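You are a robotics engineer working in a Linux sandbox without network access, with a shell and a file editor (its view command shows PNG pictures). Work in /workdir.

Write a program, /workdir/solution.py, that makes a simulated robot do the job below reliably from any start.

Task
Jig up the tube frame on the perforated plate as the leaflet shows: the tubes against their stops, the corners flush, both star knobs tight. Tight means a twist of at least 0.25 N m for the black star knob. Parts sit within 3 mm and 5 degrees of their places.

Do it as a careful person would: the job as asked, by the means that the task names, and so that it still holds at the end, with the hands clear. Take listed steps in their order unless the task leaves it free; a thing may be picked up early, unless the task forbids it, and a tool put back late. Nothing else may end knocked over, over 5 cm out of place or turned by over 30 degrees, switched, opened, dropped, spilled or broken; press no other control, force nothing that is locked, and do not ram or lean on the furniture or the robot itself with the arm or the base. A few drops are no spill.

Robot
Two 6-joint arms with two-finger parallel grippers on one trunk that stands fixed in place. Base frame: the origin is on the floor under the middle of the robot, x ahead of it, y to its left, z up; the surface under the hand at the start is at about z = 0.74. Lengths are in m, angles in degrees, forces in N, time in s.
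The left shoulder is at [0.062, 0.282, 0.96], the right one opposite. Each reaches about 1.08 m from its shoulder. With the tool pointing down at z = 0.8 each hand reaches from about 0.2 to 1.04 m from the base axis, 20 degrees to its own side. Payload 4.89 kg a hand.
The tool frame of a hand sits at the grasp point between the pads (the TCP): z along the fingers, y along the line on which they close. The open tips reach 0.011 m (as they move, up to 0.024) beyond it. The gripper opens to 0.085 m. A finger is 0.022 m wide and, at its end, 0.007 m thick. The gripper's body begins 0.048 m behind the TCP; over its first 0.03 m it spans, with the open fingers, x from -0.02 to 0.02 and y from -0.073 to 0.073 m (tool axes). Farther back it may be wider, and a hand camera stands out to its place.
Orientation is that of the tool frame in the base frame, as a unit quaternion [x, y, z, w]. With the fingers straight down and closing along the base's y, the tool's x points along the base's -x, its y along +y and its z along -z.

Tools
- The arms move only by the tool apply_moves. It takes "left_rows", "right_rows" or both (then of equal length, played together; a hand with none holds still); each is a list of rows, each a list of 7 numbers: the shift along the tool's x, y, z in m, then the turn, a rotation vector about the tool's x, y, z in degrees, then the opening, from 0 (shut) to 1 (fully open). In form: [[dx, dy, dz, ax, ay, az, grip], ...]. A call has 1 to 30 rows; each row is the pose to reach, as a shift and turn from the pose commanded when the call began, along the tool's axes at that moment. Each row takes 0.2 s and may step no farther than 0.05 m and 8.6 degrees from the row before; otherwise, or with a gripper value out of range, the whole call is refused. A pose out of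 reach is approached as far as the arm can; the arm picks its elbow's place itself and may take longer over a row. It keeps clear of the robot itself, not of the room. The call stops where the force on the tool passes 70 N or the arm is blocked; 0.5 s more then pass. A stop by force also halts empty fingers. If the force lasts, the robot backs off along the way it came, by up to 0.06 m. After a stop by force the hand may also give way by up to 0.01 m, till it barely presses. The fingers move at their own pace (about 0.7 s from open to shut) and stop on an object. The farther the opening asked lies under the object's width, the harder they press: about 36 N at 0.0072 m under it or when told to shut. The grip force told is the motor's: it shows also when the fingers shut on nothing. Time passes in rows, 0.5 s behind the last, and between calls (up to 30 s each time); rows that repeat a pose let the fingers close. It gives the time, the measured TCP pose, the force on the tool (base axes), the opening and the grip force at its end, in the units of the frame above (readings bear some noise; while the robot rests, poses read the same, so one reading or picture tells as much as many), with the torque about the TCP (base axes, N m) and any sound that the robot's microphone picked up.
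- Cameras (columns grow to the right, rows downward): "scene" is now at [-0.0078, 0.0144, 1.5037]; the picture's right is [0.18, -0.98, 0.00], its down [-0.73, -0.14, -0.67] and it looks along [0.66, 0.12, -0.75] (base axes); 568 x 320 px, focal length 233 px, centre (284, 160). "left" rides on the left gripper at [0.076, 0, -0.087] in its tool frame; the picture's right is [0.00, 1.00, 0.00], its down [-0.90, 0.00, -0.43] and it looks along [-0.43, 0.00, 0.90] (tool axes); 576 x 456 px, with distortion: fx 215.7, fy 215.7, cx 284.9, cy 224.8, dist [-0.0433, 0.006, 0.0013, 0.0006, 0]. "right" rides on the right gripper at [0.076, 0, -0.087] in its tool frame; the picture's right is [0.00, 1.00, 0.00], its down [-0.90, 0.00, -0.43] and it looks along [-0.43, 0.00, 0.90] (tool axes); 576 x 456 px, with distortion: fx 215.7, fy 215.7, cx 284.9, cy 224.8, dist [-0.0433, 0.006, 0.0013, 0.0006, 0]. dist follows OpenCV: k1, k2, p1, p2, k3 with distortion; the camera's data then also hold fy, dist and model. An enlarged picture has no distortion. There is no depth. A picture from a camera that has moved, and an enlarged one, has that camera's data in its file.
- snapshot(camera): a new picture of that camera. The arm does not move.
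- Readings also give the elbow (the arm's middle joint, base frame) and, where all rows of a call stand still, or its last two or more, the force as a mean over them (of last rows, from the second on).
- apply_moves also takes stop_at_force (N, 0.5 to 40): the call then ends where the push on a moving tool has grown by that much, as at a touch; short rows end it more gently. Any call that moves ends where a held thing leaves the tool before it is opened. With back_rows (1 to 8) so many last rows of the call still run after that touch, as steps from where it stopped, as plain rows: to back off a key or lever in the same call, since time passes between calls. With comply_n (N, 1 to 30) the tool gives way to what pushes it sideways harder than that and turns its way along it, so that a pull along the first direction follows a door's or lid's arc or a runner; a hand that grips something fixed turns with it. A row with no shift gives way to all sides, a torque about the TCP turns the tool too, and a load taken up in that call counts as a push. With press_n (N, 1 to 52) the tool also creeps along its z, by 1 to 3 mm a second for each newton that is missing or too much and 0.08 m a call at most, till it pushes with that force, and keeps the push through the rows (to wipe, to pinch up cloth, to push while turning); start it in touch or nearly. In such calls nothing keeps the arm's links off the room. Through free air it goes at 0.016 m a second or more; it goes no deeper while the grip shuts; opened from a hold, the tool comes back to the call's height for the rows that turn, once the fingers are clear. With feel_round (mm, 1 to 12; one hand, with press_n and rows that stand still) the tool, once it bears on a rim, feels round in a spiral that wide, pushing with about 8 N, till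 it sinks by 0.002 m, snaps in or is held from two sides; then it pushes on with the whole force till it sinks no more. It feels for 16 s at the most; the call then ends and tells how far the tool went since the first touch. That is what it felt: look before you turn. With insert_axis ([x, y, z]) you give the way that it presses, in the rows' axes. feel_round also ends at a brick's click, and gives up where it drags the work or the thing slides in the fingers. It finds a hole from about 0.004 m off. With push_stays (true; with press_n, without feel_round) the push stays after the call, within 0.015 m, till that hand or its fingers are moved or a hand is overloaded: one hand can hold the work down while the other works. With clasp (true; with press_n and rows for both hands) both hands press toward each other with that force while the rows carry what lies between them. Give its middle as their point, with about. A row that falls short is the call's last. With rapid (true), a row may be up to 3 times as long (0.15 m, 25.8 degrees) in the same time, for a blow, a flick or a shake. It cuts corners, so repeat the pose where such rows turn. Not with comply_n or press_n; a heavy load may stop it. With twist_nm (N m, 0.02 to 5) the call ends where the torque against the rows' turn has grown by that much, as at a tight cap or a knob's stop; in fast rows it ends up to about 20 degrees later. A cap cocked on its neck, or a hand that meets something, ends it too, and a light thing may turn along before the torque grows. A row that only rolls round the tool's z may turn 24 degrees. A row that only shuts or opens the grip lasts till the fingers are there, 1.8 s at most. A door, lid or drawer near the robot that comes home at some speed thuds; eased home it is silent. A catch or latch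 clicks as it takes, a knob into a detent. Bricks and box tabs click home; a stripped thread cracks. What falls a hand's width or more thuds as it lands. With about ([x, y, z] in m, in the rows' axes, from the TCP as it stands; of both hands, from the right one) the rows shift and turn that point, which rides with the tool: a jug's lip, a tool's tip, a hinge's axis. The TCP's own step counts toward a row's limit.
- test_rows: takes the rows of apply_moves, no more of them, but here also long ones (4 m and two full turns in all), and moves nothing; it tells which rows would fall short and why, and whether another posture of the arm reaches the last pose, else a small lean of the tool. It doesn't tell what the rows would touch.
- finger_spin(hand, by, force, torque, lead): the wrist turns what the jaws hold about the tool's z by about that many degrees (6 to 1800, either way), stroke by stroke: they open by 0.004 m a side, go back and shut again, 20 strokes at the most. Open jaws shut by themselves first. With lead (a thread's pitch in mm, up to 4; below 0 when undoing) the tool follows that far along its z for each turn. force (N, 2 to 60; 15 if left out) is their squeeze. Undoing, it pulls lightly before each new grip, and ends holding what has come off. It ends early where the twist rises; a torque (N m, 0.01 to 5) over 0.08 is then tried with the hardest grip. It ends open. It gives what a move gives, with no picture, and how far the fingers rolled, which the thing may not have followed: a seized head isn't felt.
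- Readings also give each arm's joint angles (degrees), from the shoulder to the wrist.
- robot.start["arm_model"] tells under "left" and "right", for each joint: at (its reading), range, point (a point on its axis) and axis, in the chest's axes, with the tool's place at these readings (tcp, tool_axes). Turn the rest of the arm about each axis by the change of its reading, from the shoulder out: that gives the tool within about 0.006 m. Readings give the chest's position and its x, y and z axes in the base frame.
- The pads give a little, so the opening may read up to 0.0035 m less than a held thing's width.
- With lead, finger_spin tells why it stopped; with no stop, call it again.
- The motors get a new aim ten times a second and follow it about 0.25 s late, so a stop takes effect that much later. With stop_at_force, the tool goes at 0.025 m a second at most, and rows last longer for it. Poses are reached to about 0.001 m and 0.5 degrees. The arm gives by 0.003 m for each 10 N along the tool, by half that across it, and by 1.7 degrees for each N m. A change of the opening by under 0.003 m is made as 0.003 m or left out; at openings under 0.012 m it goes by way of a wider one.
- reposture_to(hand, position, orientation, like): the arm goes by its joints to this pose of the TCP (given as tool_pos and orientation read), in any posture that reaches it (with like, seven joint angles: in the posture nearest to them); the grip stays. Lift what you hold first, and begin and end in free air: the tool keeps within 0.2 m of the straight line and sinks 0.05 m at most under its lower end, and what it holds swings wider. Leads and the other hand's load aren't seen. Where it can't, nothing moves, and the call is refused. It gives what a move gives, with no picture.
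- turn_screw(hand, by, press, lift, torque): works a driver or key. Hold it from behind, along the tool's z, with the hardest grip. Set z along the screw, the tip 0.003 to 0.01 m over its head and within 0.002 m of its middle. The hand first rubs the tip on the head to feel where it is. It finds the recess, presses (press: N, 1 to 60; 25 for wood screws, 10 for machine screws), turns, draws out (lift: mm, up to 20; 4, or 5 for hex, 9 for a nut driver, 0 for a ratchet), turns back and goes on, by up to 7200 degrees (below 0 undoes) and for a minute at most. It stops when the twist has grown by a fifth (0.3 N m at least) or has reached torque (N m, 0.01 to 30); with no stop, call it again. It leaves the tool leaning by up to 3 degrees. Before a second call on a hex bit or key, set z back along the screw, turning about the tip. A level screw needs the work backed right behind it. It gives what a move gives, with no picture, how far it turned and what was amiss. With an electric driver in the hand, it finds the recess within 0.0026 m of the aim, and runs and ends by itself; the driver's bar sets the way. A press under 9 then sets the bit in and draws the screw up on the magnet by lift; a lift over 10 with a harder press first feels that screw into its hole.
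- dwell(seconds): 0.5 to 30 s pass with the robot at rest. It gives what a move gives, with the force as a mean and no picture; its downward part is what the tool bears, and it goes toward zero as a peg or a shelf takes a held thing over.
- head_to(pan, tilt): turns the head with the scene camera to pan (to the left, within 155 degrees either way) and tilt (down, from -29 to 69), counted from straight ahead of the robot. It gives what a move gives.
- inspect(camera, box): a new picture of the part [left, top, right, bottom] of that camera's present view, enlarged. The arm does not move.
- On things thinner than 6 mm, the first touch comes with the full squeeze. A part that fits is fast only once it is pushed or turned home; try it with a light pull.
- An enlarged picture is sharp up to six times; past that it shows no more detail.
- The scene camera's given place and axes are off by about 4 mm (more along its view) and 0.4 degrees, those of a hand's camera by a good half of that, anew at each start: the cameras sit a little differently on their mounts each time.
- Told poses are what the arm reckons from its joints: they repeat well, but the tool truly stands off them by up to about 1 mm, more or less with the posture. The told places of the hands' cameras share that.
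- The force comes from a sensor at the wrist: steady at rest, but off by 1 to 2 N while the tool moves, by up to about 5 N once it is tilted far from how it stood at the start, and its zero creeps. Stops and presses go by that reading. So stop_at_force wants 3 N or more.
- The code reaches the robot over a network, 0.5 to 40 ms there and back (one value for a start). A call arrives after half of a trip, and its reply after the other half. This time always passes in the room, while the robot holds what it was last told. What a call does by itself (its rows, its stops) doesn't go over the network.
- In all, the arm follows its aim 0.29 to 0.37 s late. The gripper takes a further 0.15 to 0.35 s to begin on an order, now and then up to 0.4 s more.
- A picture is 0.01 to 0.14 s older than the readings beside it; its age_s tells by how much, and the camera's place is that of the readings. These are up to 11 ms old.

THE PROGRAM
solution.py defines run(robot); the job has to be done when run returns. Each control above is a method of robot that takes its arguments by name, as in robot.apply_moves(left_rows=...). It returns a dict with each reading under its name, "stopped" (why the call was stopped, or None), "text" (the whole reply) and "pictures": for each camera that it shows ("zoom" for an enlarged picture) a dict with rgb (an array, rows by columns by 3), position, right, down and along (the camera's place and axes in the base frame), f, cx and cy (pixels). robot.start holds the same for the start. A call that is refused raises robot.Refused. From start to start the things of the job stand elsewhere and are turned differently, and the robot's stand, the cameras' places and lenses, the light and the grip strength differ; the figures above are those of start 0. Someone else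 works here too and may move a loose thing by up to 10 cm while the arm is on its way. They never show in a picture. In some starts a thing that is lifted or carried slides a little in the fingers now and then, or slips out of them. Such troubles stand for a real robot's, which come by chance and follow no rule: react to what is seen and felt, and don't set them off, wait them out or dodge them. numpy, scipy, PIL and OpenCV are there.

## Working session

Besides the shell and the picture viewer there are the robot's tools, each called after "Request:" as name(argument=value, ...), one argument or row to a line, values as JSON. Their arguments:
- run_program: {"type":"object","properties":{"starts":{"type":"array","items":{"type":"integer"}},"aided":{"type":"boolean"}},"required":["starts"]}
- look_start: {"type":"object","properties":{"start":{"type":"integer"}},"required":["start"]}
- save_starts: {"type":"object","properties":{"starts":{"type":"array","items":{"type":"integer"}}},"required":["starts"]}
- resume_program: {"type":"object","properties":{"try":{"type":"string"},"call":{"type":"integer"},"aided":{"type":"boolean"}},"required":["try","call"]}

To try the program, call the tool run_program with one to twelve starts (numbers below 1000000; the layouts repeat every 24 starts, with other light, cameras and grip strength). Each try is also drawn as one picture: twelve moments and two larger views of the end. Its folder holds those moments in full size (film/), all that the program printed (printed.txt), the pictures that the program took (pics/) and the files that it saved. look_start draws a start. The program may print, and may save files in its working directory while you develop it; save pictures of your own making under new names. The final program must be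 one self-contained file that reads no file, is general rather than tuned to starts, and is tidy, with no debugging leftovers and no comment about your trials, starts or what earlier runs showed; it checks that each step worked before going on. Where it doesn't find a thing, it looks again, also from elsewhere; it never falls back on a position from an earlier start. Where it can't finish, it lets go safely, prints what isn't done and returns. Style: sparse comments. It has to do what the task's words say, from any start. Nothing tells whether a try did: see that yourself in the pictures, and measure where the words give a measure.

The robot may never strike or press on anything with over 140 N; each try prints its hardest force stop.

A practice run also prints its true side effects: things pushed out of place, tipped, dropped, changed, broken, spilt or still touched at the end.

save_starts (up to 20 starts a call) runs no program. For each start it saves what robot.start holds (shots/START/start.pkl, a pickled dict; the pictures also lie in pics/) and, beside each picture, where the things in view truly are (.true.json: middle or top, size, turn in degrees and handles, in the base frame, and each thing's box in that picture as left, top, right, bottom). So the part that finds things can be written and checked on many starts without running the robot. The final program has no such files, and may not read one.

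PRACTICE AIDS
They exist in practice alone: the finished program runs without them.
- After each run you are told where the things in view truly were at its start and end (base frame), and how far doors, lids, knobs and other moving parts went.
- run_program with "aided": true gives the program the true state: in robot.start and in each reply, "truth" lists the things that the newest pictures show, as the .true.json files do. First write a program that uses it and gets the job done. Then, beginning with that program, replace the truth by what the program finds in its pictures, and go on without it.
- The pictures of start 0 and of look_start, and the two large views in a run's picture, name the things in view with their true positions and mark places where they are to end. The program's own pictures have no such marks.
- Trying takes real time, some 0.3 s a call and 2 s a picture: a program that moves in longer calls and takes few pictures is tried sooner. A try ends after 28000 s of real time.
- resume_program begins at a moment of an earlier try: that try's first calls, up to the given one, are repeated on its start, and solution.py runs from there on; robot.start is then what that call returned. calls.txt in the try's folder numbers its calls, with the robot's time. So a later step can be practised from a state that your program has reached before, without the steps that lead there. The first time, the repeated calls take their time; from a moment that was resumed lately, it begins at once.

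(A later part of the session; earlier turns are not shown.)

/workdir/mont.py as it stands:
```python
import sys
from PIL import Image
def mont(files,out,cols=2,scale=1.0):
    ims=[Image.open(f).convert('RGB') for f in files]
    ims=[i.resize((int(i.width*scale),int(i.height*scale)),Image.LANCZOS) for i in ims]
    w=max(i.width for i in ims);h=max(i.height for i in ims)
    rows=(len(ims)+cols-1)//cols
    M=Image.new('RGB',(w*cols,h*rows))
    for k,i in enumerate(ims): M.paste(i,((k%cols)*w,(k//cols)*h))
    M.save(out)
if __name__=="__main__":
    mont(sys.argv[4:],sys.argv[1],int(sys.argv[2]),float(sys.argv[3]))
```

View /workdir/v/a.png

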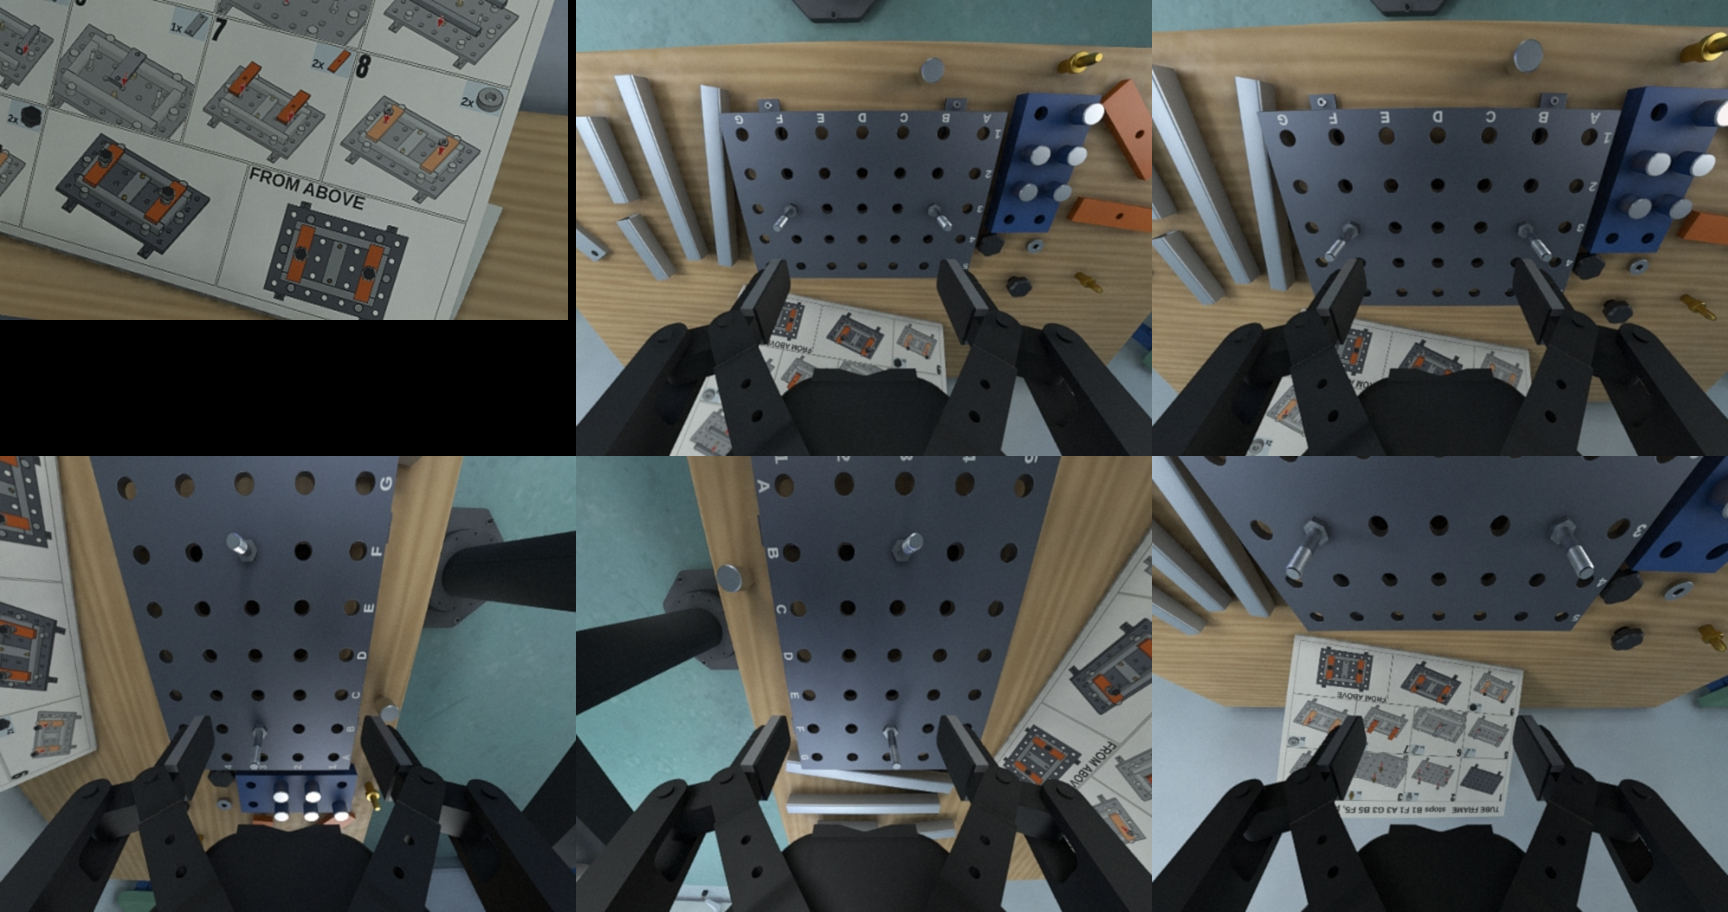

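View /workdir/v/b.png

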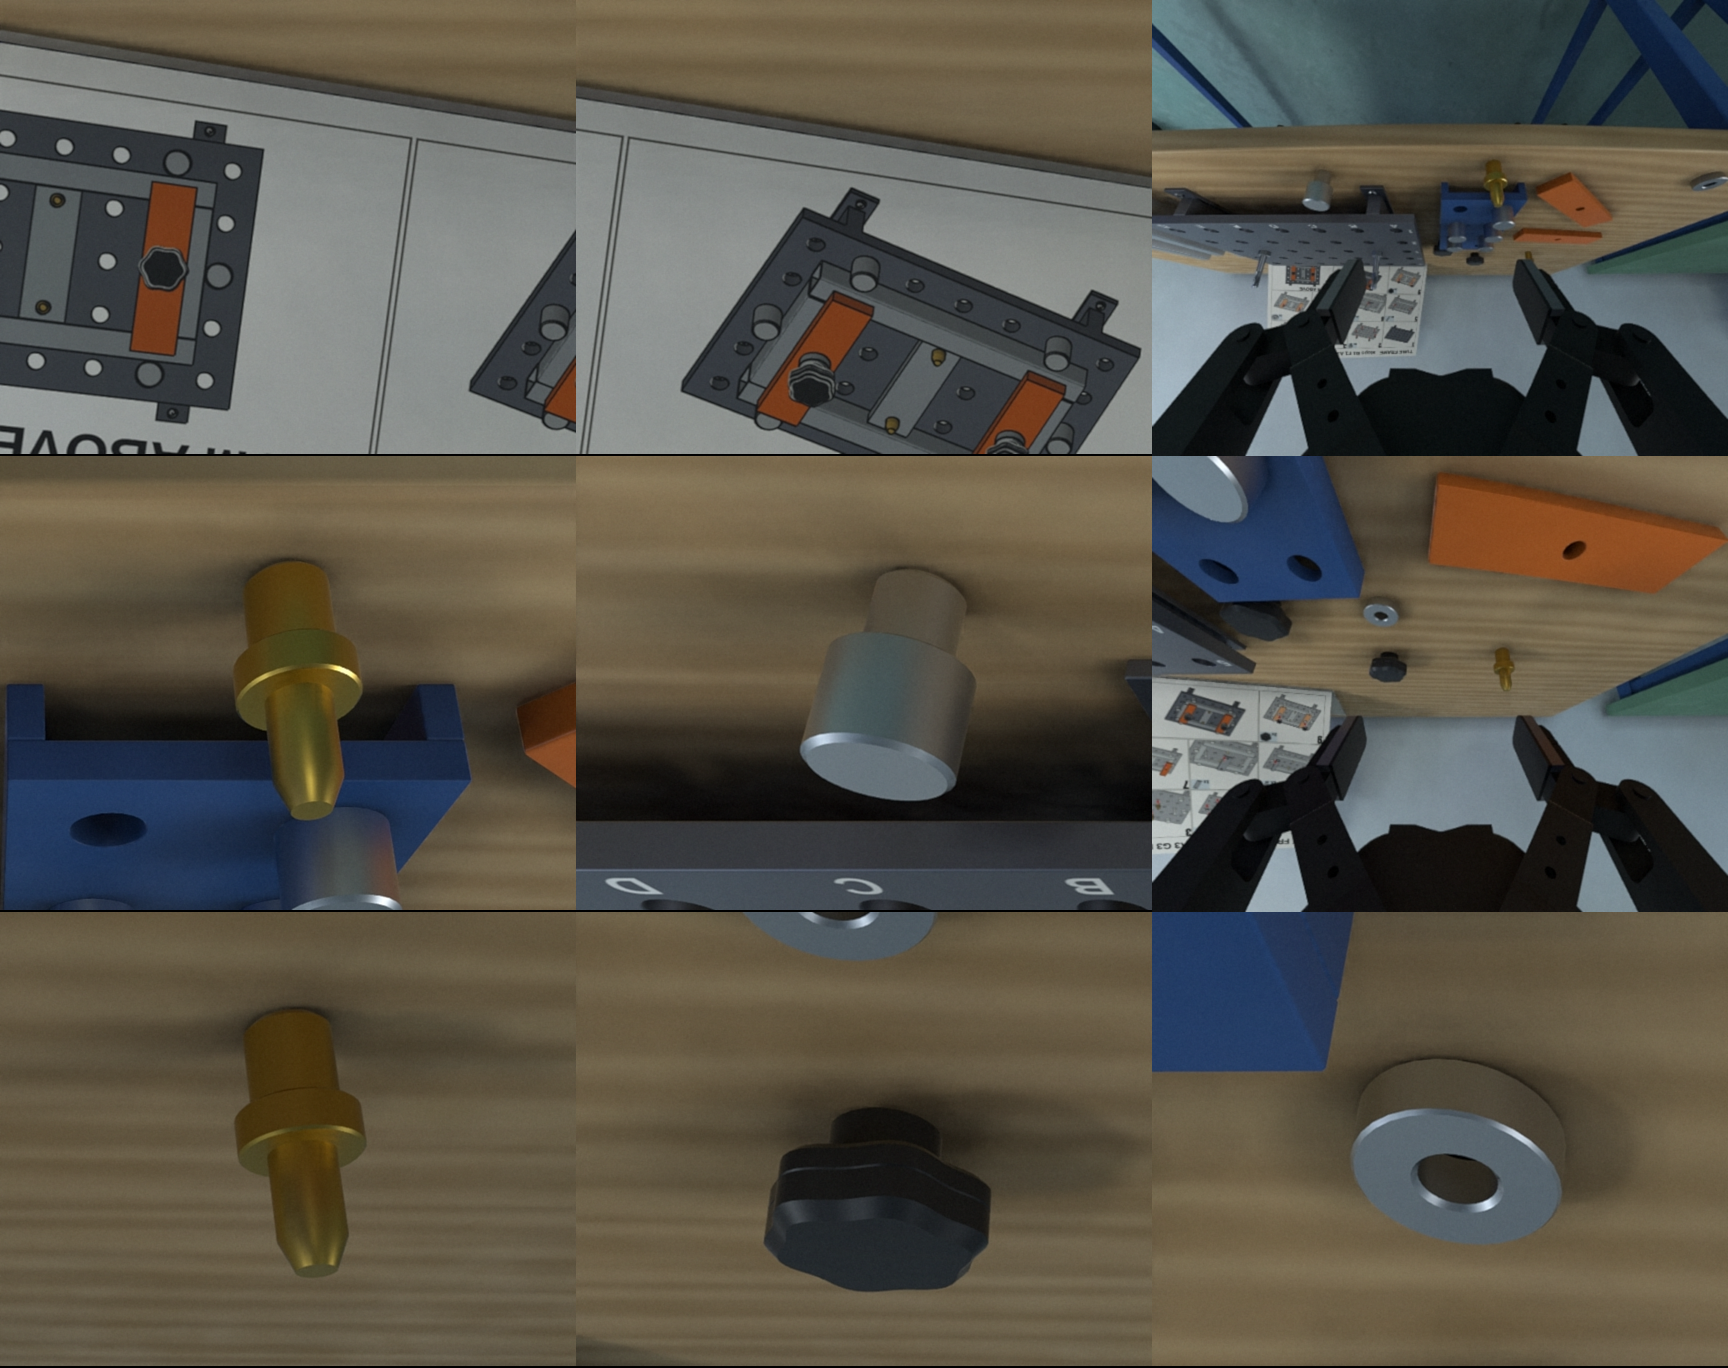

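```bash
cd /workdir; cat > dev.py <<'EOF'
import numpy as np, json, cv2, glob, pickle
from PIL import Image
def load(path):
    path=path.replace('.png','').replace('.json','')
    d=json.load(open(path+'.json'))
    for k in ('position','right','down','along'): d[k]=np.array(d[k],float)
    d['rgb']=np.array(Image.open(path+'.png').convert('RGB'))
    return d
def save(im,path,scale=1):
    im=np.clip(im,0,255).astype(np.uint8)
    if scale!=1: im=cv2.resize(im,None,fx=scale,fy=scale,interpolation=cv2.INTER_CUBIC if scale>1 else cv2.INTER_AREA)
    Image.fromarray(im).save(path)
def tile(ims,cols,path,scale=1):
    ims=[np.dstack([i]*3) if i.ndim==2 else i for i in ims]
    h=max(i.shape[0] for i in ims);w=max(i.shape[1] for i in ims)
    M=np.zeros((h*((len(ims)+cols-1)//cols),w*cols,3),np.uint8)
    for k,i in enumerate(ims): M[(k//cols)*h:(k//cols)*h+i.shape[0],(k%cols)*w:(k%cols)*w+i.shape[1]]=np.clip(i,0,255)
    save(M,path,scale)
EOF
cat > t1.py <<'EOF'
from dev import *
from scipy.optimize import least_squares
from scipy.spatial.transform import Rotation as Rot
from scipy.ndimage import map_coordinates
def proj(d,P,x=np.zeros(6)):
    A=np.array([d['right'],d['down'],d['along']]);u,_,v=np.linalg.svd(A);A=u@v
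    q=(P-d['position'])@A.T
    q=(q-x[:3])@Rot.from_rotvec(x[3:]).as_matrix()
    a=q[...,0]/q[...,2];b=q[...,1]/q[...,2]
    if 'dist' in d:
        k1,k2,p1,p2,k3=d['dist'];r=a*a+b*b;s=1+k1*r+k2*r*r
        a,b=a*s+2*p1*a*b+p2*(r+2*a*a),b*s+p1*(r+2*b*b)+2*p2*a*b
    return np.stack([d['cx']+d['f']*a,d['cy']+d['f']*b],-1)
if __name__=="__main__":
    ds=[load(f'runs/004_start0/pics/{n}_left') for n in ('003','005','008','012')]
    ims=[]
    for d in ds:
        xs=np.arange(0.5,0.85,0.001);ys=np.arange(-0.12,0.32,0.001)
        X,Y=np.meshgrid(xs,ys,indexing='ij')
        uv=proj(d,np.dstack([X,Y,X*0+0.79])).astype(np.float32)
        ims.append(cv2.remap(d['rgb'],uv[...,0],uv[...,1],cv2.INTER_LINEAR))
    tile(ims,2,'v/a.png')
EOF
python3 t1.py; cat runs/004_start0/pics/022_zoom.json
```

```text
{"position": [0.3397, 0.3038, 0.8802], "right": [-0.002, 1.0, -0.0013], "down": [0.3855, 0.002, 0.9227], "along": [0.9227, 0.0014, -0.3855], "f": 1151.4, "cx": -16.7, "cy": 457.2, "age_s": 0.032}
```

View /workdir/v/a.png

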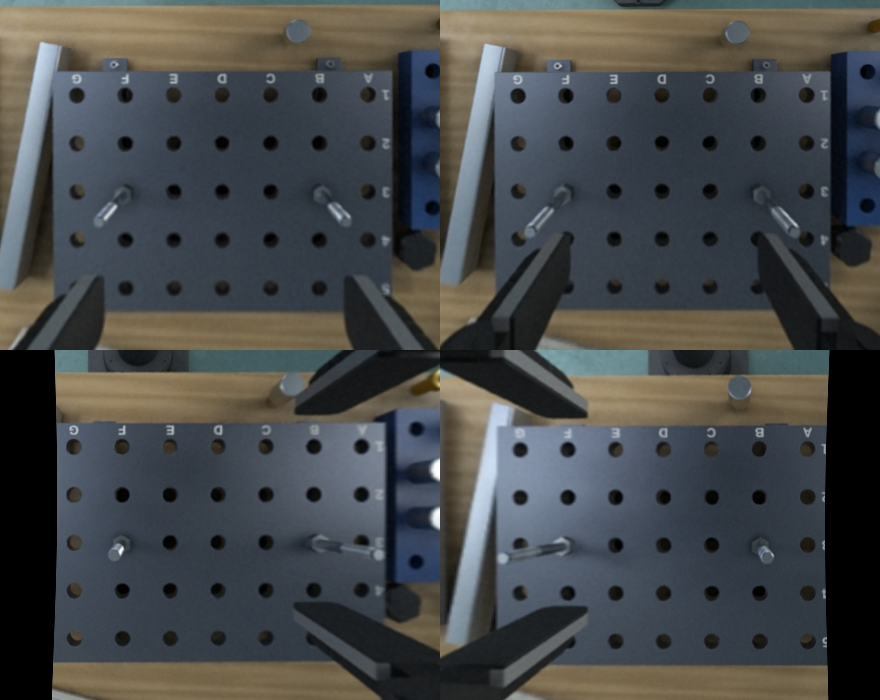

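```bash
cd /workdir; cat > t2.py <<'EOF'
from t1 import *
ds=[load(f'runs/004_start0/pics/{n}_left') for n in ('003','005','008','012','015')]
H=np.array([[(j-2)*.05,(3-i)*.05,0] for i in range(7) for j in range(5) if (i,j) not in((1,2),(5,2))])
th=np.linspace(0,2*np.pi,24,endpoint=False);C=np.stack([np.cos(th),np.sin(th),0*th],-1)
def pts(x,dr=0):
    R=Rot.from_euler('z',x[3]).as_matrix()
    return (H[:,None]+C*(x[4]+dr))@R.T+x[:3]
x=np.r_[0.692,0.101,0.782,0,0.008,np.zeros(6)]
for it,rng in enumerate((5,3,2,2)):
    obs=[]
    for d in ds:
        B=d['rgb'][...,2].astype(float)
        uv=proj(d,pts(x),x[5:]);n=proj(d,pts(x,.001),x[5:])-uv;sc=np.linalg.norm(n,axis=-1,keepdims=True);n/=sc
        t=np.arange(-rng,rng+.01,.25)
        S=uv[:,:,None]+n[:,:,None]*t[:,None]
        pr=map_coordinates(B,[S[...,1]-.5,S[...,0]-.5],order=1)
        g=np.gradient(pr,axis=-1);k=g.argmax(-1)
        w=np.clip(g,0,None)**2*(abs(np.arange(len(t))-k[...,None])<=5);e=(w*t).sum(-1)/(w.sum(-1)+1e-9)
        ok=(g.max(-1)>1.5)&(uv[...,1]<255)&(uv[...,1]>5)&(abs(uv[...,0]-288)<280)
        obs.append((uv+n*e[...,None],n,ok))
    f=lambda x:np.concatenate([((proj(d,pts(x),x[5:])-o)*n).sum(-1)[ok] for d,(o,n,ok) in zip(ds,obs)])
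    r=least_squares(f,x,loss='cauchy',f_scale=.4,x_scale=.001);x=r.x
    print(np.round(x[:3],5),np.degrees(x[3]),x[4],np.round(x[5:8]*1e3,2),np.round(np.degrees(x[8:]),3),np.median(abs(r.fun)),len(r.fun))
for d,(o,n,ok) in zip(ds,obs):
    f=lambda y:((proj(d,pts(np.r_[y,x[4]]),x[5:])-o)*n).sum(-1)[ok]
    r=least_squares(f,x[:4],loss='cauchy',f_scale=.4,x_scale=.001);print(np.round((r.x-x[:4])*1e3,2),np.median(abs(r.fun)))
np.save('v/he0.npy',x)
EOF
python3 t2.py
```

```text
[0.69473 0.1003  0.78202] 0.022934553185650172 0.007480998858382519 [-0.58 -1.64 -0.66] [-0.232 -0.292 -0.049] 0.3734738242402378 2673
[0.69488 0.10035 0.78186] 0.05573855203498505 0.007788284889583211 [-0.84 -1.47 -1.02] [-0.227 -0.243 -0.02 ] 0.17042012660890055 2694
[0.69489 0.10036 0.78191] 0.05326660637524861 0.007796035272876143 [-0.82 -1.4  -1.06] [-0.215 -0.249 -0.019] 0.17205252387517694 2693
[0.6949  0.10035 0.7819 ] 0.05342598086136182 0.007796346229912705 [-0.82 -1.42 -1.07] [-0.218 -0.25  -0.019] 0.1711852654690986 2694
[-0.07  0.02  0.42  0.  ] 0.1802212731830849
[ 0.11 -0.07  0.18  0.49] 0.13973412872731017
[-0.06 -0.01 -0.11 -0.07] 0.14651393330227996
[-0.02  0.06 -0.05  0.1 ] 0.1500225681966867
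[ 0.14  0.06 -0.29 -0.7 ] 0.17388657307111544
```

```bash
cd /workdir; cat > t3.py <<'EOF'
from t1 import *
he=np.load('v/he0.npy')[5:]
def circ(d,im,c,r,z,col=(255,0,0),k=2):
    th=np.linspace(0,2*np.pi,90);P=np.stack([c[0]+r*np.cos(th),c[1]+r*np.sin(th),0*th+z],-1)
    uv=proj(d,P,he)*k-.5
    for p in uv: cv2.circle(im,(int(round(p[0])),int(round(p[1]))),1,col,-1)
out=[]
for n,c,prof in (('022',(0.514,0.358),[(7.9,0),(7.9,18),(11,18),(11,26),(5,26),(5,41),(2.5,48)]),('023',(0.529,0.18),[(7.9,0),(12.5,18),(12.5,39),(11.5,40)]),('030',(0.779,0.406),[(13.5,0),(13.5,8.3),(12.8,9),(5.5,8),(6.5,9)])):
    d=load(f'runs/004_start0/pics/{n}_zoom');im=cv2.resize(d['rgb'],None,fx=2,fy=2,interpolation=cv2.INTER_CUBIC)
    for r,z in prof: circ(d,im,c,r/1e3,.74+z/1e3)
    out.append(im[130:780,300:950])
tile(out,3,'v/a.png')
# knob by triangulation
def ray(d,u,v):
    A=np.array([d['right'],d['down'],d['along']]);R=Rot.from_rotvec(he[3:]).as_matrix()
    return d['position']+A.T@he[:3],A.T@R@np.array([(u-d['cx'])/d['f'],(v-d['cy'])/d['f'],1])
def tri(*rs):
    M=0;b=0
    for o,v in rs:
        v=v/np.linalg.norm(v);P=np.eye(3)-np.outer(v,v);M=M+P;b=b+P@o
    return np.linalg.solve(M,b)
a=load('runs/003_start0/pics/005_zoom');b=load('runs/004_start0/pics/029_zoom')
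print(tri(ray(a,(960-748)/1.3,(1148-590)/1.3),ray(b,878-576,1250-912)))
a=load('runs/003_start0/pics/004_zoom');b=load('runs/003_start0/pics/002_zoom')
print('stud',tri(ray(a,535/1.3,(1008-590)/1.3),ray(b,317/1.3,84/1.3)))
EOF
python3 t3.py
```

```text
[0.85780808 0.39562171 0.76603355]
stud [0.68688074 0.20458608 0.85049317]
```

View /workdir/v/a.png

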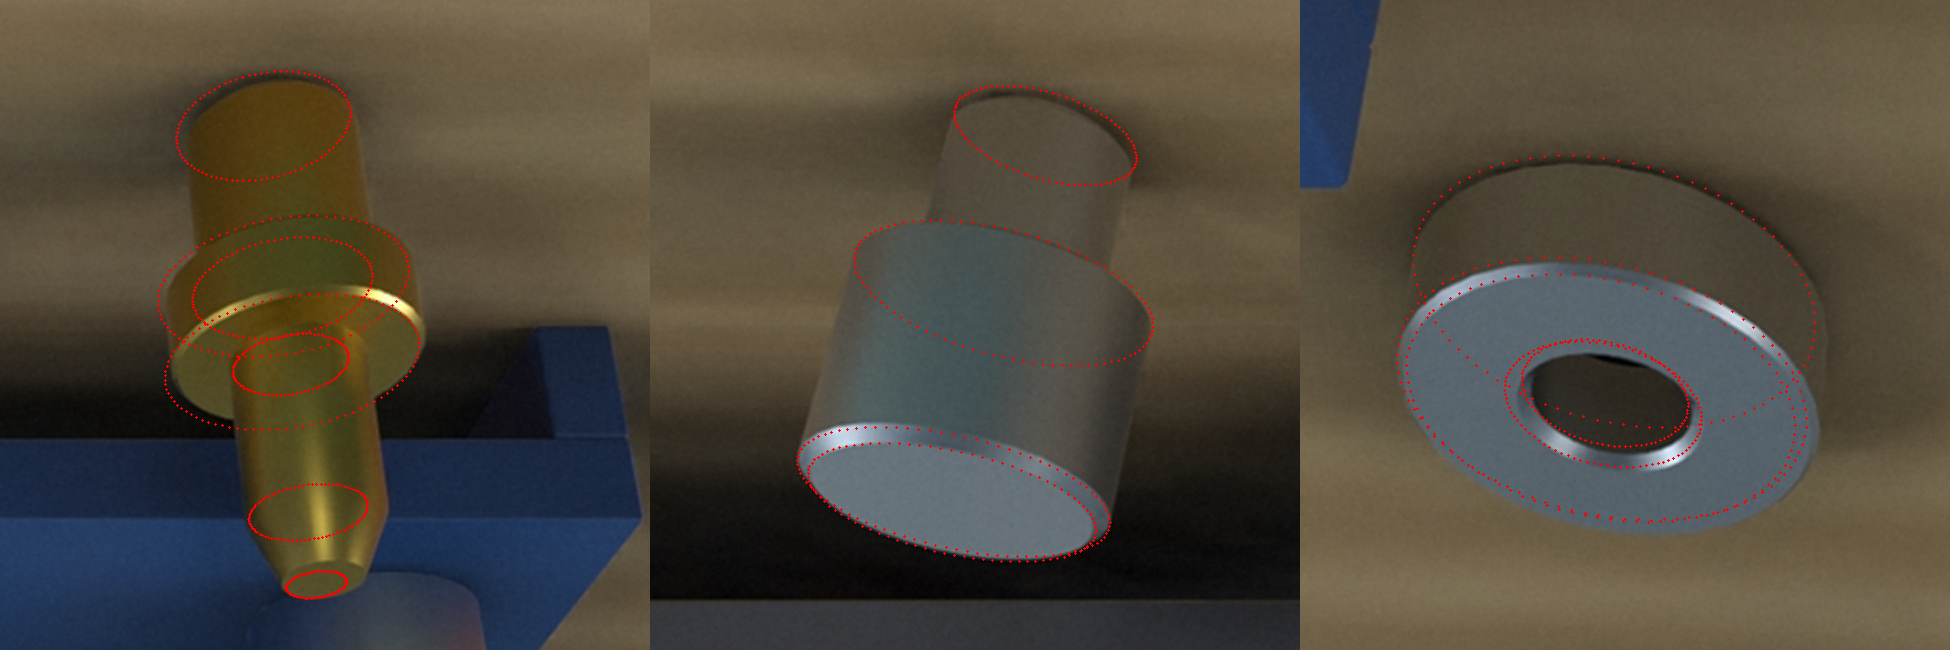

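```bash
cd /workdir; cat > lib0.py <<'EOF'
import numpy as np, pickle, time
from scipy.spatial.transform import Rotation as Rot
DOWN=np.array([[-1.,0,0],[0,1,0],[0,0,-1]])
def Rz(d): return Rot.from_euler('z',d,degrees=True).as_matrix()
def Ry(d): return Rot.from_euler('y',d,degrees=True).as_matrix()
def Rx(d): return Rot.from_euler('x',d,degrees=True).as_matrix()
def ext(w): return 0.024-0.0575*(1-np.sqrt(1-((w/2-.0057)/.0575)**2))
class Arm:
    def __init__(s,robot,side,g=1.0):
        s.r=robot;s.side=side;s.read(robot.start);s.g=g
    def read(s,r,tag=None):
        s.last=r;s.p=np.array(r[s.side+'_tool_pos']);s.R=Rot.from_quat(r[s.side+'_orientation']).as_matrix()
        s.F=np.array(r[s.side+'_force']);s.w=r[s.side+'_gripper_width']
        if tag:
            extra=[l for l in r['text'].split('\n') if not l.startswith(('left','right','chest','head','t:'))]
            print(tag,s.side[0],'t',r['t'],'p',s.p,'F',s.F,'T',r[s.side+'_wrist_torque'],'w',s.w,r[s.side+'_finger_force'],r['stopped'] or '',extra or '')
    def rows(s,rows,tag='',**kw):
        r=s.r.apply_moves(**{s.side+'_rows':[[float(x) for x in r] for r in rows]},**kw);s.read(r,tag);return r
    def go(s,p=None,R=None,w=None,step=0.04,astep=8,hold=1,tag='',**kw):
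        p=s.p if p is None else np.array(p,float);R=s.R if R is None else R
        if w is not None:s.g=min(1,w/.085)
        while True:
            d=s.R.T@(p-s.p);a=Rot.from_matrix(s.R.T@R).as_rotvec(degrees=True)
            n=max(1,int(np.ceil(max(np.linalg.norm(d)/step,np.linalg.norm(a)/astep))))
            m=min(n,30-hold)
            rows=[[*(d*k/n),*(a*k/n),s.g] for k in range(1,m+1)]
            r=s.rows(rows+[rows[-1]]*hold,tag,**kw)
            if r['stopped'] or m==n:return r
    def rel(s,d,**kw): return s.go(s.p+np.array(d),**kw)
    def grip(s,w,tag='grip'):
        s.g=min(1,w/.085);return s.rows([[0,0,0,0,0,0,s.g]],tag)
    def zoom(s,pt,half):
        cam=s.p+s.R@np.array([.076,0,-.087]);A=s.R@np.array([[0,1,0],[-.9025,0,-.4307],[-.4307,0,.9025]]).T
        q=A.T@(np.array(pt)-cam);u=284.9+215.7*q[0]/q[2];v=224.8+215.7*q[1]/q[2]
        h=half*215.7/q[2]
        return s.r.inspect(camera=s.side,box=[int(max(0,u-h*1.26)),int(max(0,v-h)),int(min(576,u+h*1.26)),int(min(456,v+h))])
    def inhand(s): return s.r.inspect(camera=s.side,box=[190,175,380,325])
EOF
cat lib0.py > solution.py; cat >> solution.py <<'EOF'
def run(robot):
    L=Arm(robot,'left');Rr=Arm(robot,'right')
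    # finger profile
    Rr.go([0.55,-0.15,1.05],Ry(-40)@DOWN,w=0.035)
    r=robot.head_to(pan=-12,tilt=36)
    robot.inspect(camera='scene',box=[225,100,345,168])
    Rr.go([0.55,-0.55,0.85],DOWN,w=0.035)
    for w in (0.085,0.05,0.03):
        Rr.go([0.58,-0.42,0.775],DOWN,w=w,hold=3)
        Rr.rel([0,0,-0.04],stop_at_force=4,tag='table%g'%w)
        Rr.rel([0,0,0.02],tag='up')
    Rr.go([0.55,-0.45,1.0],DOWN,w=0.085)
    C=np.array([0.695,0.1002])
    def hole(c,r): return C+[(r-3)*.05,(3-'ABCDEFG'.index(c))*.05]
    for src,top,h,off,yaw in (((.57,.38),.786,('B',1),0,0),((.62,.33),.786,('F',1),.001,0),((.62,.38),.786,('B',5),.002,0)):
        R=Rz(yaw)@DOWN
        L.go([*src,0.88],R,w=0.037)
        L.go([*src,top+0.035],R,tag='pre');L.zoom([*src,top],0.025)
        L.go([*src,top+0.008],R,tag='at')
        L.grip(0);L.inhand()
        L.rel([0,0,0.03],tag='lift',step=.01)
        L.go([*src,0.93]);xy=hole(*h)+[off,0]
        L.go([*xy,0.93],R);L.go([*xy,.782+.04+.008+.015],R,hold=2,tag='hover');L.inhand()
        L.go([*xy,.782+.04+.008+.003],R,hold=2,tag='hover')
        L.go([*xy,.782+.022+.008-.004],R,stop_at_force=8,tag='insert',step=.004)
        if L.p[2]>.817:
            L.rows([[0,0,0,0,0,0,0]]*3,'feel',press_n=10,feel_round=4)
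        L.inhand()
        L.grip(0.037);L.rel([0,0,0.1],tag='up')
    robot.snapshot(camera='left')
EOF
```

```text
(no output)
```

Request:
run_program(
  starts=[0],
  aided=true,
)

```text
start 0: the program ran to its end; ended at 83 s after 64 calls; force stops 0; side effects: none; picture: runs/005_start0/film.png
truly, at the start (base frame, m): silver stop middle [0.57, 0.38, 0.766], turned -90.0 degrees; silver stop middle [0.529, 0.18, 0.76], turned -149.0 degrees; silver stop middle [0.62, 0.38, 0.766], turned -90.0 degrees; silver stop middle [0.62, 0.33, 0.766], turned -90.0 degrees; silver stop middle [0.67, 0.38, 0.766], turned -90.0 degrees; silver stop middle [0.67, 0.33, 0.766], turned -90.0 degrees; brass locating pin middle [0.514, 0.358, 0.764], turned 111.0 degrees; long square tube middle [0.673, -0.115, 0.752], turned -11.0 degrees; short square tube middle [0.628, -0.279, 0.752], turned -1.0 degrees; orange clamp bar middle [0.592, 0.493, 0.746], turned 140.0 degrees; thrust ring middle [0.534, 0.612, 0.744], turned -15.0 degrees; long square tube middle [0.66, -0.196, 0.752], turned 0.0 degrees; short square tube middle [0.781, -0.283, 0.752], turned 10.0 degrees; orange clamp bar middle [0.719, 0.529, 0.746], turned -8.0 degrees; thrust ring middle [0.779, 0.406, 0.744], turned 159.0 degrees; drilled cross plate middle [0.75, -0.427, 0.745], turned 121.0 degrees
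truly, at the end (base frame, m): silver stop middle [0.595, 0.2, 0.784], turned -91.0 degrees; silver stop middle [0.529, 0.18, 0.76], turned -149.0 degrees; silver stop middle [0.795, 0.2, 0.784], turned -90.0 degrees; silver stop middle [0.595, 0.0, 0.784], turned -98.0 degrees; silver stop middle [0.67, 0.38, 0.766], turned -90.0 degrees; silver stop middle [0.67, 0.33, 0.766], turned -90.0 degrees; brass locating pin middle [0.85, 0.524, 0.764], turned 12.0 degrees; brass locating pin middle [0.514, 0.358, 0.764], turned 111.0 degrees; long square tube middle [0.673, -0.115, 0.752], turned -11.0 degrees; short square tube middle [0.628, -0.279, 0.752], turned -1.0 degrees; orange clamp bar middle [0.592, 0.493, 0.746], turned 140.0 degrees; long square tube middle [0.66, -0.196, 0.752], turned 0.0 degrees; short square tube middle [0.781, -0.283, 0.752], turned 10.0 degrees; orange clamp bar middle [0.719, 0.529, 0.746], turned -8.0 degrees; thrust ring middle [0.779, 0.406, 0.744], turned 159.0 degrees; drilled cross plate middle [0.75, -0.427, 0.745], turned 121.0 degrees
] F [ 0.1  0.1 -0.8] T [-0.01, 0.0, -0.01] w 0.0249 35.7  
hover l t 52.1 p [5.958e-01 8.000e-04 8.452e-01] F [ 0.7 -0.5 -0.9] T [0.08, 0.07, 0.02] w 0.0249 35.7  
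hover l t 53.3 p [5.957e-01 4.000e-04 8.328e-01] F [ 0.4  0.3 -0.9] T [-0.02, 0.05, 0.02] w 0.0249 35.5  
insert l t 55.5 p [ 5.957e-01 -1.000e-04  8.124e-01] F [-0.5 -0.3  0.2] T [0.07, 0.05, 0.02] w 0.0249 35.9 stopped in row 8 (left hand): the force on the tool changed by as much as was asked; the commanded pose now lies on the row's line, as far along as the tool got ["stopped in row 8 (left hand): the force on the tool changed by as much as was asked; the commanded pose now lies on the row's line, as far along as the tool got"]
grip l t 56.7 p [ 5.957e-01 -1.000e-04  8.125e-01] F [ 0.5 -0.4 -0.2] T [0.07, 0.05, 0.02] w 0.0368 0.2  
up l t 58.1 p [ 5.957e-01 -2.000e-04  9.123e-01] F [ 0.3  0.  -0.6] T [0.01, 0.04, 0.0] w 0.0368 0.0  
pre l t 62.2 p [0.6196 0.3802 0.8209] F [ 0.4 -0.1  0.4] T [0.04, 0.06, 0.01] w 0.0368 0.0  
at l t 63.3 p [0.6199 0.3796 0.7939] F [ 0.7 -0.5  0.2] T [0.08, 0.09, 0.0] w 0.0368 0.0  
grip l t 64.5 p [0.6198 0.3795 0.7939] F [ 0.9 -0.3  0.1] T [0.07, 0.14, 0.0] w 0.0249 35.8  
lift l t 66.1 p [0.6202 0.3797 0.8241] F [ 0.8  0.1 -1.5] T [-0.01, 0.1, 0.01] w 0.0249 36.2  
hover l t 71.4 p [0.7968 0.2001 0.8451] F [ 0.5 -0.4 -0.8] T [0.08, 0.07, 0.01] w 0.0249 35.7  
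hover l t 72.7 p [0.7968 0.2001 0.8331] F [ 0.3 -0.1 -1.1] T [0.02, 0.05, 0.02] w 0.0249 36.0  
insert l t 74.0 p [0.7968 0.2001 0.8298] F [ 0.9 -0.6  1.2] T [0.07, 0.12, 0.01] w 0.0249 35.4 stopped in row 4 (left hand): the force on the tool changed by as much as was asked; the commanded pose now lies on the row's line, as far along as the tool got ["stopped in row 4 (left hand): the force on the tool changed by as much as was asked; the commanded pose now lies on the row's line, as far along as the tool got"]
feel l t 80.2 p [0.7949 0.2002 0.8119] F [-0.1 -0.6  0. ] T [0.1, 0.05, 0.01] w 0.0249 35.7 stopped in row 3 (left hand): it sank and bears again, or is held from two sides; the commanded pose is now the measured one ['the left tool went since the first touch: [-0.0019, 0.0001, -0.018]', 'stopped in row 3 (left hand): it sank and bears again, or is held from two sides; the commanded pose is now the measured one']
grip l t 81.5 p [0.795  0.2002 0.8119] F [ 0.6 -0.7 -0.3] T [0.09, 0.08, 0.01] w 0.0368 0.0  
up l t 82.9 p [0.7948 0.2003 0.9119] F [ 0.3 -0.3 -0.2] T [0.06, 0.04, 0.0] w 0.0368 0.1
```

```bash
cd /workdir; head -28 runs/005_start0/printed.txt | cut -c1-150; python3 mont.py v/a.png 3 0.9 $(ls runs/005_start0/pics/*.png | grep -v 000_ | head -6)
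```

```text
table0.085 r t 10.3 p [ 0.5808 -0.4196  0.7507] F [0.1 0.2 0.7] T [-0.02, -0.02, 0.01] w 0.0853 0.5 stopped in row 2 (right hand): the force on the to
up r t 11.3 p [ 0.5806 -0.4197  0.7705] F [-0.1 -0.1 -0.3] T [-0.02, -0.03, 0.0] w 0.0853 0.0  
table0.05 r t 14.3 p [ 0.5803 -0.4205  0.7608] F [0.2 0.3 1.1] T [-0.06, -0.03, 0.01] w 0.0505 0.0 stopped in row 2 (right hand): the force on the too
up r t 15.3 p [ 0.5799 -0.4194  0.7805] F [ 0.1 -0.3 -0.1] T [0.02, -0.01, -0.01] w 0.0505 0.0  
table0.03 r t 18.2 p [ 0.5803 -0.4208  0.7632] F [ 0.3 -0.4  1.4] T [0.04, -0.03, 0.01] w 0.0304 0.0 stopped in row 2 (right hand): the force on the t
up r t 19.2 p [ 0.58   -0.4207  0.7832] F [ 0.1 -0.2 -0.1] T [0.01, 0.02, -0.02] w 0.0304 0.0  
pre l t 24.5 p [0.5694 0.3799 0.8212] F [ 0.4 -0.2  0. ] T [0.04, 0.05, 0.01] w 0.0371 0.1  
at l t 25.5 p [0.5702 0.3798 0.7936] F [ 0.4 -0.4 -0.4] T [0.06, 0.05, 0.01] w 0.0371 0.1  
grip l t 26.9 p [0.5701 0.3799 0.7936] F [ 0.2 -0.2 -0.3] T [0.06, 0.08, 0.01] w 0.0249 35.8  
lift l t 28.6 p [0.5697 0.3798 0.8241] F [ 0.7 -0.6 -1.6] T [0.09, 0.09, -0.01] w 0.0249 36.6  
hover l t 33.5 p [0.5949 0.2009 0.8453] F [ 0.1 -0.7 -1.1] T [0.1, 0.02, 0.02] w 0.0249 36.3  
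hover l t 34.7 p [0.5944 0.2002 0.833 ] F [ 0.3 -0.4 -1.6] T [0.09, 0.04, 0.01] w 0.0249 35.7  
insert l t 37.0 p [0.5951 0.1998 0.8117] F [ 0.6 -0.1  0.6] T [0.02, 0.08, 0.02] w 0.0249 35.8 stopped in row 8 (left hand): the force on the tool cha
grip l t 38.2 p [0.595  0.1998 0.8117] F [ 0.7 -0.3 -0.4] T [0.06, 0.09, 0.02] w 0.0368 0.1  
up l t 39.6 p [0.595  0.1999 0.911 ] F [ 0.7 -0.6 -0.6] T [0.11, 0.09, 0.0] w 0.0368 0.0  
pre l t 42.5 p [0.6202 0.3301 0.8209] F [ 0.5 -0.5  0.1] T [0.09, 0.07, 0.02] w 0.0368 0.1  
at l t 43.5 p [0.6202 0.33   0.795 ] F [0.4 0.1 0.5] T [0.01, 0.05, 0.02] w 0.0368 0.0  
grip l t 44.8 p [0.6202 0.33   0.794 ] F [0.  0.  0.3] T [0.0, 0.01, 0.01] w 0.0249 36.4  
lift l t 46.4 p [0.6204 0.3295 0.8245] F [ 0.1  0.1 -0.8] T [-0.01, 0.0, -0.01] w 0.0249 35.7  
hover l t 52.1 p [5.958e-01 8.000e-04 8.452e-01] F [ 0.7 -0.5 -0.9] T [0.08, 0.07, 0.02] w 0.0249 35.7  
hover l t 53.3 p [5.957e-01 4.000e-04 8.328e-01] F [ 0.4  0.3 -0.9] T [-0.02, 0.05, 0.02] w 0.0249 35.5  
insert l t 55.5 p [ 5.957e-01 -1.000e-04  8.124e-01] F [-0.5 -0.3  0.2] T [0.07, 0.05, 0.02] w 0.0249 35.9 stopped in row 8 (left hand): the force on 
grip l t 56.7 p [ 5.957e-01 -1.000e-04  8.125e-01] F [ 0.5 -0.4 -0.2] T [0.07, 0.05, 0.02] w 0.0368 0.2  
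up l t 58.1 p [ 5.957e-01 -2.000e-04  9.123e-01] F [ 0.3  0.  -0.6] T [0.01, 0.04, 0.0] w 0.0368 0.0  
pre l t 62.2 p [0.6196 0.3802 0.8209] F [ 0.4 -0.1  0.4] T [0.04, 0.06, 0.01] w 0.0368 0.0  
at l t 63.3 p [0.6199 0.3796 0.7939] F [ 0.7 -0.5  0.2] T [0.08, 0.09, 0.0] w 0.0368 0.0  
grip l t 64.5 p [0.6198 0.3795 0.7939] F [ 0.9 -0.3  0.1] T [0.07, 0.14, 0.0] w 0.0249 35.8  
lift l t 66.1 p [0.6202 0.3797 0.8241] F [ 0.8  0.1 -1.5] T [-0.01, 0.1, 0.01] w 0.0249 36.2  
```

View /workdir/v/a.png

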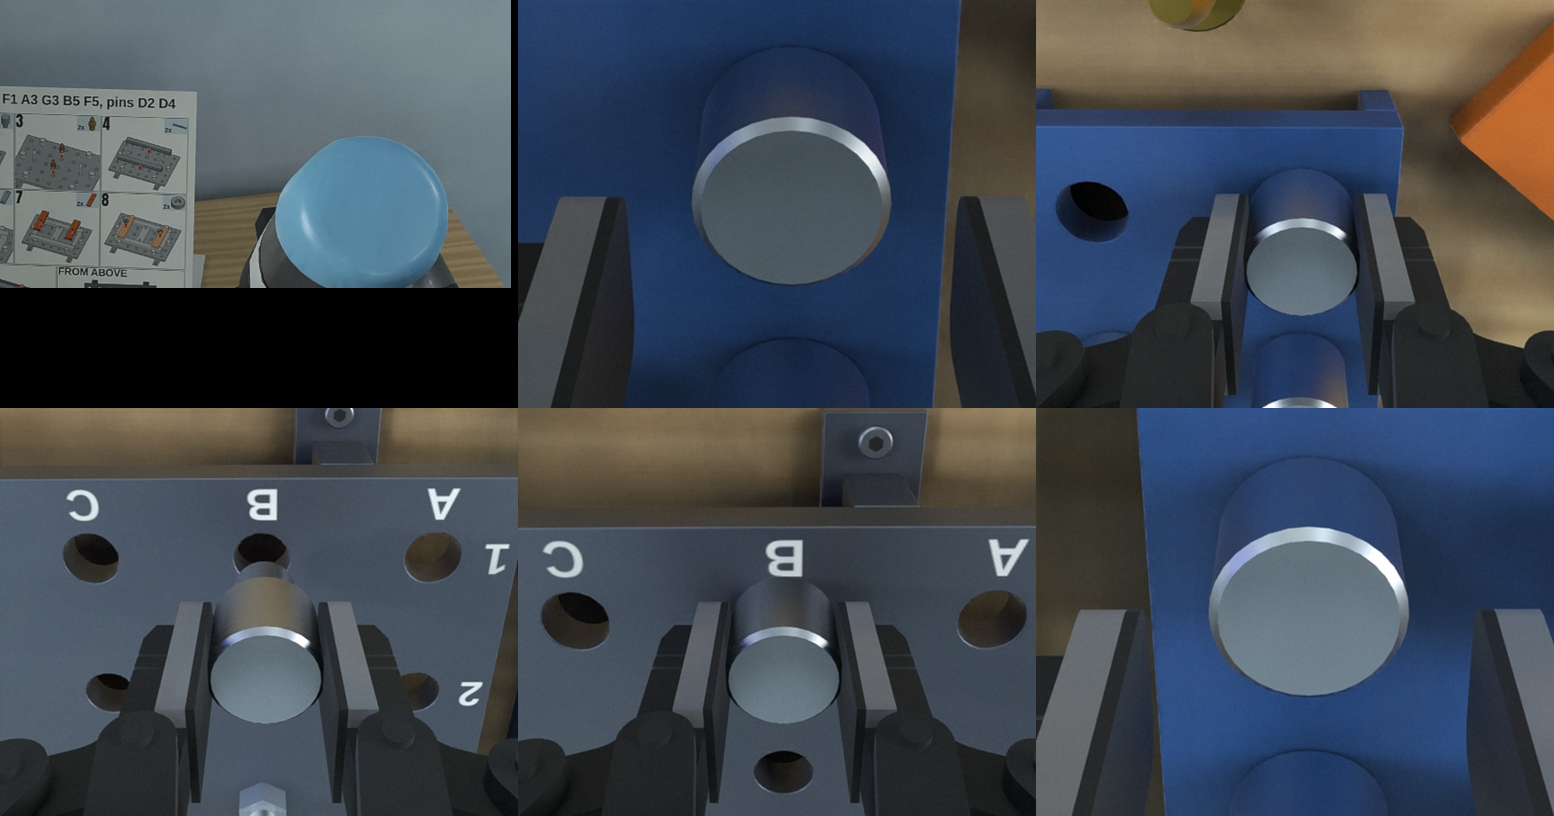

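```bash
cd /workdir; sed -i 's/r\[.stopped.\] or ..,extra or ..)/(r["stopped"] or "")[:75],[e for e in extra if not e.startswith("stopped")] or "")/' lib0.py; sed -i 's/^import numpy as np, pickle, time/import numpy as np, pickle, time\nnp.set_printoptions(suppress=True,precision=4)/' lib0.py
cat lib0.py > solution.py; cat >> solution.py <<'EOF'
def run(robot):
    L=Arm(robot,'left');Rr=Arm(robot,'right')
    C=np.array([0.695,0.1002])
    def hole(c,r): return C+[(r-3)*.05,(3-'ABCDEFG'.index(c))*.05]
    def pick(A,xy,z,yaw,w,top,half):
        R=Rz(yaw)@DOWN
        A.go([*A.p[:2],0.93]);A.go([*xy,0.93],R,w=w)
        A.go([*xy,z+0.04],R);A.zoom([*xy,top],half)
        A.go([*xy,z+.004],R,hold=2);A.go([*xy,z],R,hold=2,tag='at')
        A.grip(0);A.rel([0,0,0.03],tag='lift',step=.01);A.go([*xy,0.93])
    def place(A,xy,z,yaw,drop,w,f=8,feel=True):
        R=Rz(yaw)@DOWN
        A.go([*xy,0.93],R);A.go([*xy,z+drop+.015],R,hold=2);A.inhand()
        A.go([*xy,z+drop+.003],R,hold=2,tag='hover')
        A.go([*xy,z-.004],R,stop_at_force=f,tag='insert %.4f'%z,step=.004)
        if A.p[2]>z+.003 and feel:
            A.rows([[0,0,0,0,0,0,0]]*3,'feel',press_n=10,feel_round=4)
        A.grip(w);A.rel([0,0,0.1],tag='up')
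    for src,top,h,yaw in (((.67,.33),.786,('F',5),0),((.67,.38),.786,('A',3),60),((.529,.18),.78,('G',3),-60)):
        pick(L,src,top+.008,0,.037,top,.025)
        place(L,hole(*h),.812,yaw,.018,.035)
    for src,h in (((.514,.358),('D',2)),((.85,.524),('D',4))):
        pick(L,src,.7675+.024,0,.03,.775,.025)
        place(L,hole(*h),.7915+.024,0,.018,.024)
    L.go([.6,.5,1.0],DOWN)
    # tubes
    for src,yaw,sgn in (((.673,-.115),-11,1),((.66,-.196),0,-1)):
        u=np.array([np.cos(np.radians(yaw)),np.sin(np.radians(yaw))])
        pick(Rr,np.array(src)-u*.022,.747+.0236,yaw,.037,.765,.06)
        place(Rr,C+[sgn*.0744,-.022],.789+.0236,90,.03,.033,feel=False)
    for src,yaw,sgn in (((.628,-.279),-1,1),((.781,-.283),10,-1)):
        u=np.array([np.cos(np.radians(yaw)),np.sin(np.radians(yaw))])
        pick(Rr,np.array(src)-u*.03,.747+.0236,yaw,.037,.765,.06)
        place(Rr,C+[-.03,sgn*.1245],.789+.0236,0,.025,.033,feel=False)
    pick(Rr,(.75,-.427),.7415+.0222,31,.055,.75,.06)
    place(Rr,C,.7915+.0222,0,.022,.05)
    Rr.go([.6,-.35,1.0],DOWN)
    for src,yaw,h in (((.592,.493),50,('F',3)),((.719,.529),82,('B',3))):
        pick(L,src,.7425+.0222,yaw,.055,.752,.06)
        place(L,hole(*h),.8095+.0222,0,.043,.05)
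    for src,h in (((.534,.612),('F',3)),((.779,.406),('B',3))):
        pick(L,src,.7412+.0235,0,.04,.749,.025)
        place(L,hole(*h),.8202+.0235,0,.031,.036)
    pick(L,(.8578,.3956),.752+.0222,0,.058,.766,.03)
    xy=hole('B',3)
    L.go([*xy,.93],DOWN);L.go([*xy,.85+.012+.0222+.015],DOWN,hold=2);L.inhand()
    L.go([*xy,.85+.012+.0222+.003],DOWN,hold=2,tag='hover')
    L.go([*xy,.85],DOWN,stop_at_force=6,step=.003,tag='knob')
    L.inhand()
EOF
```

```text
(no output)
```

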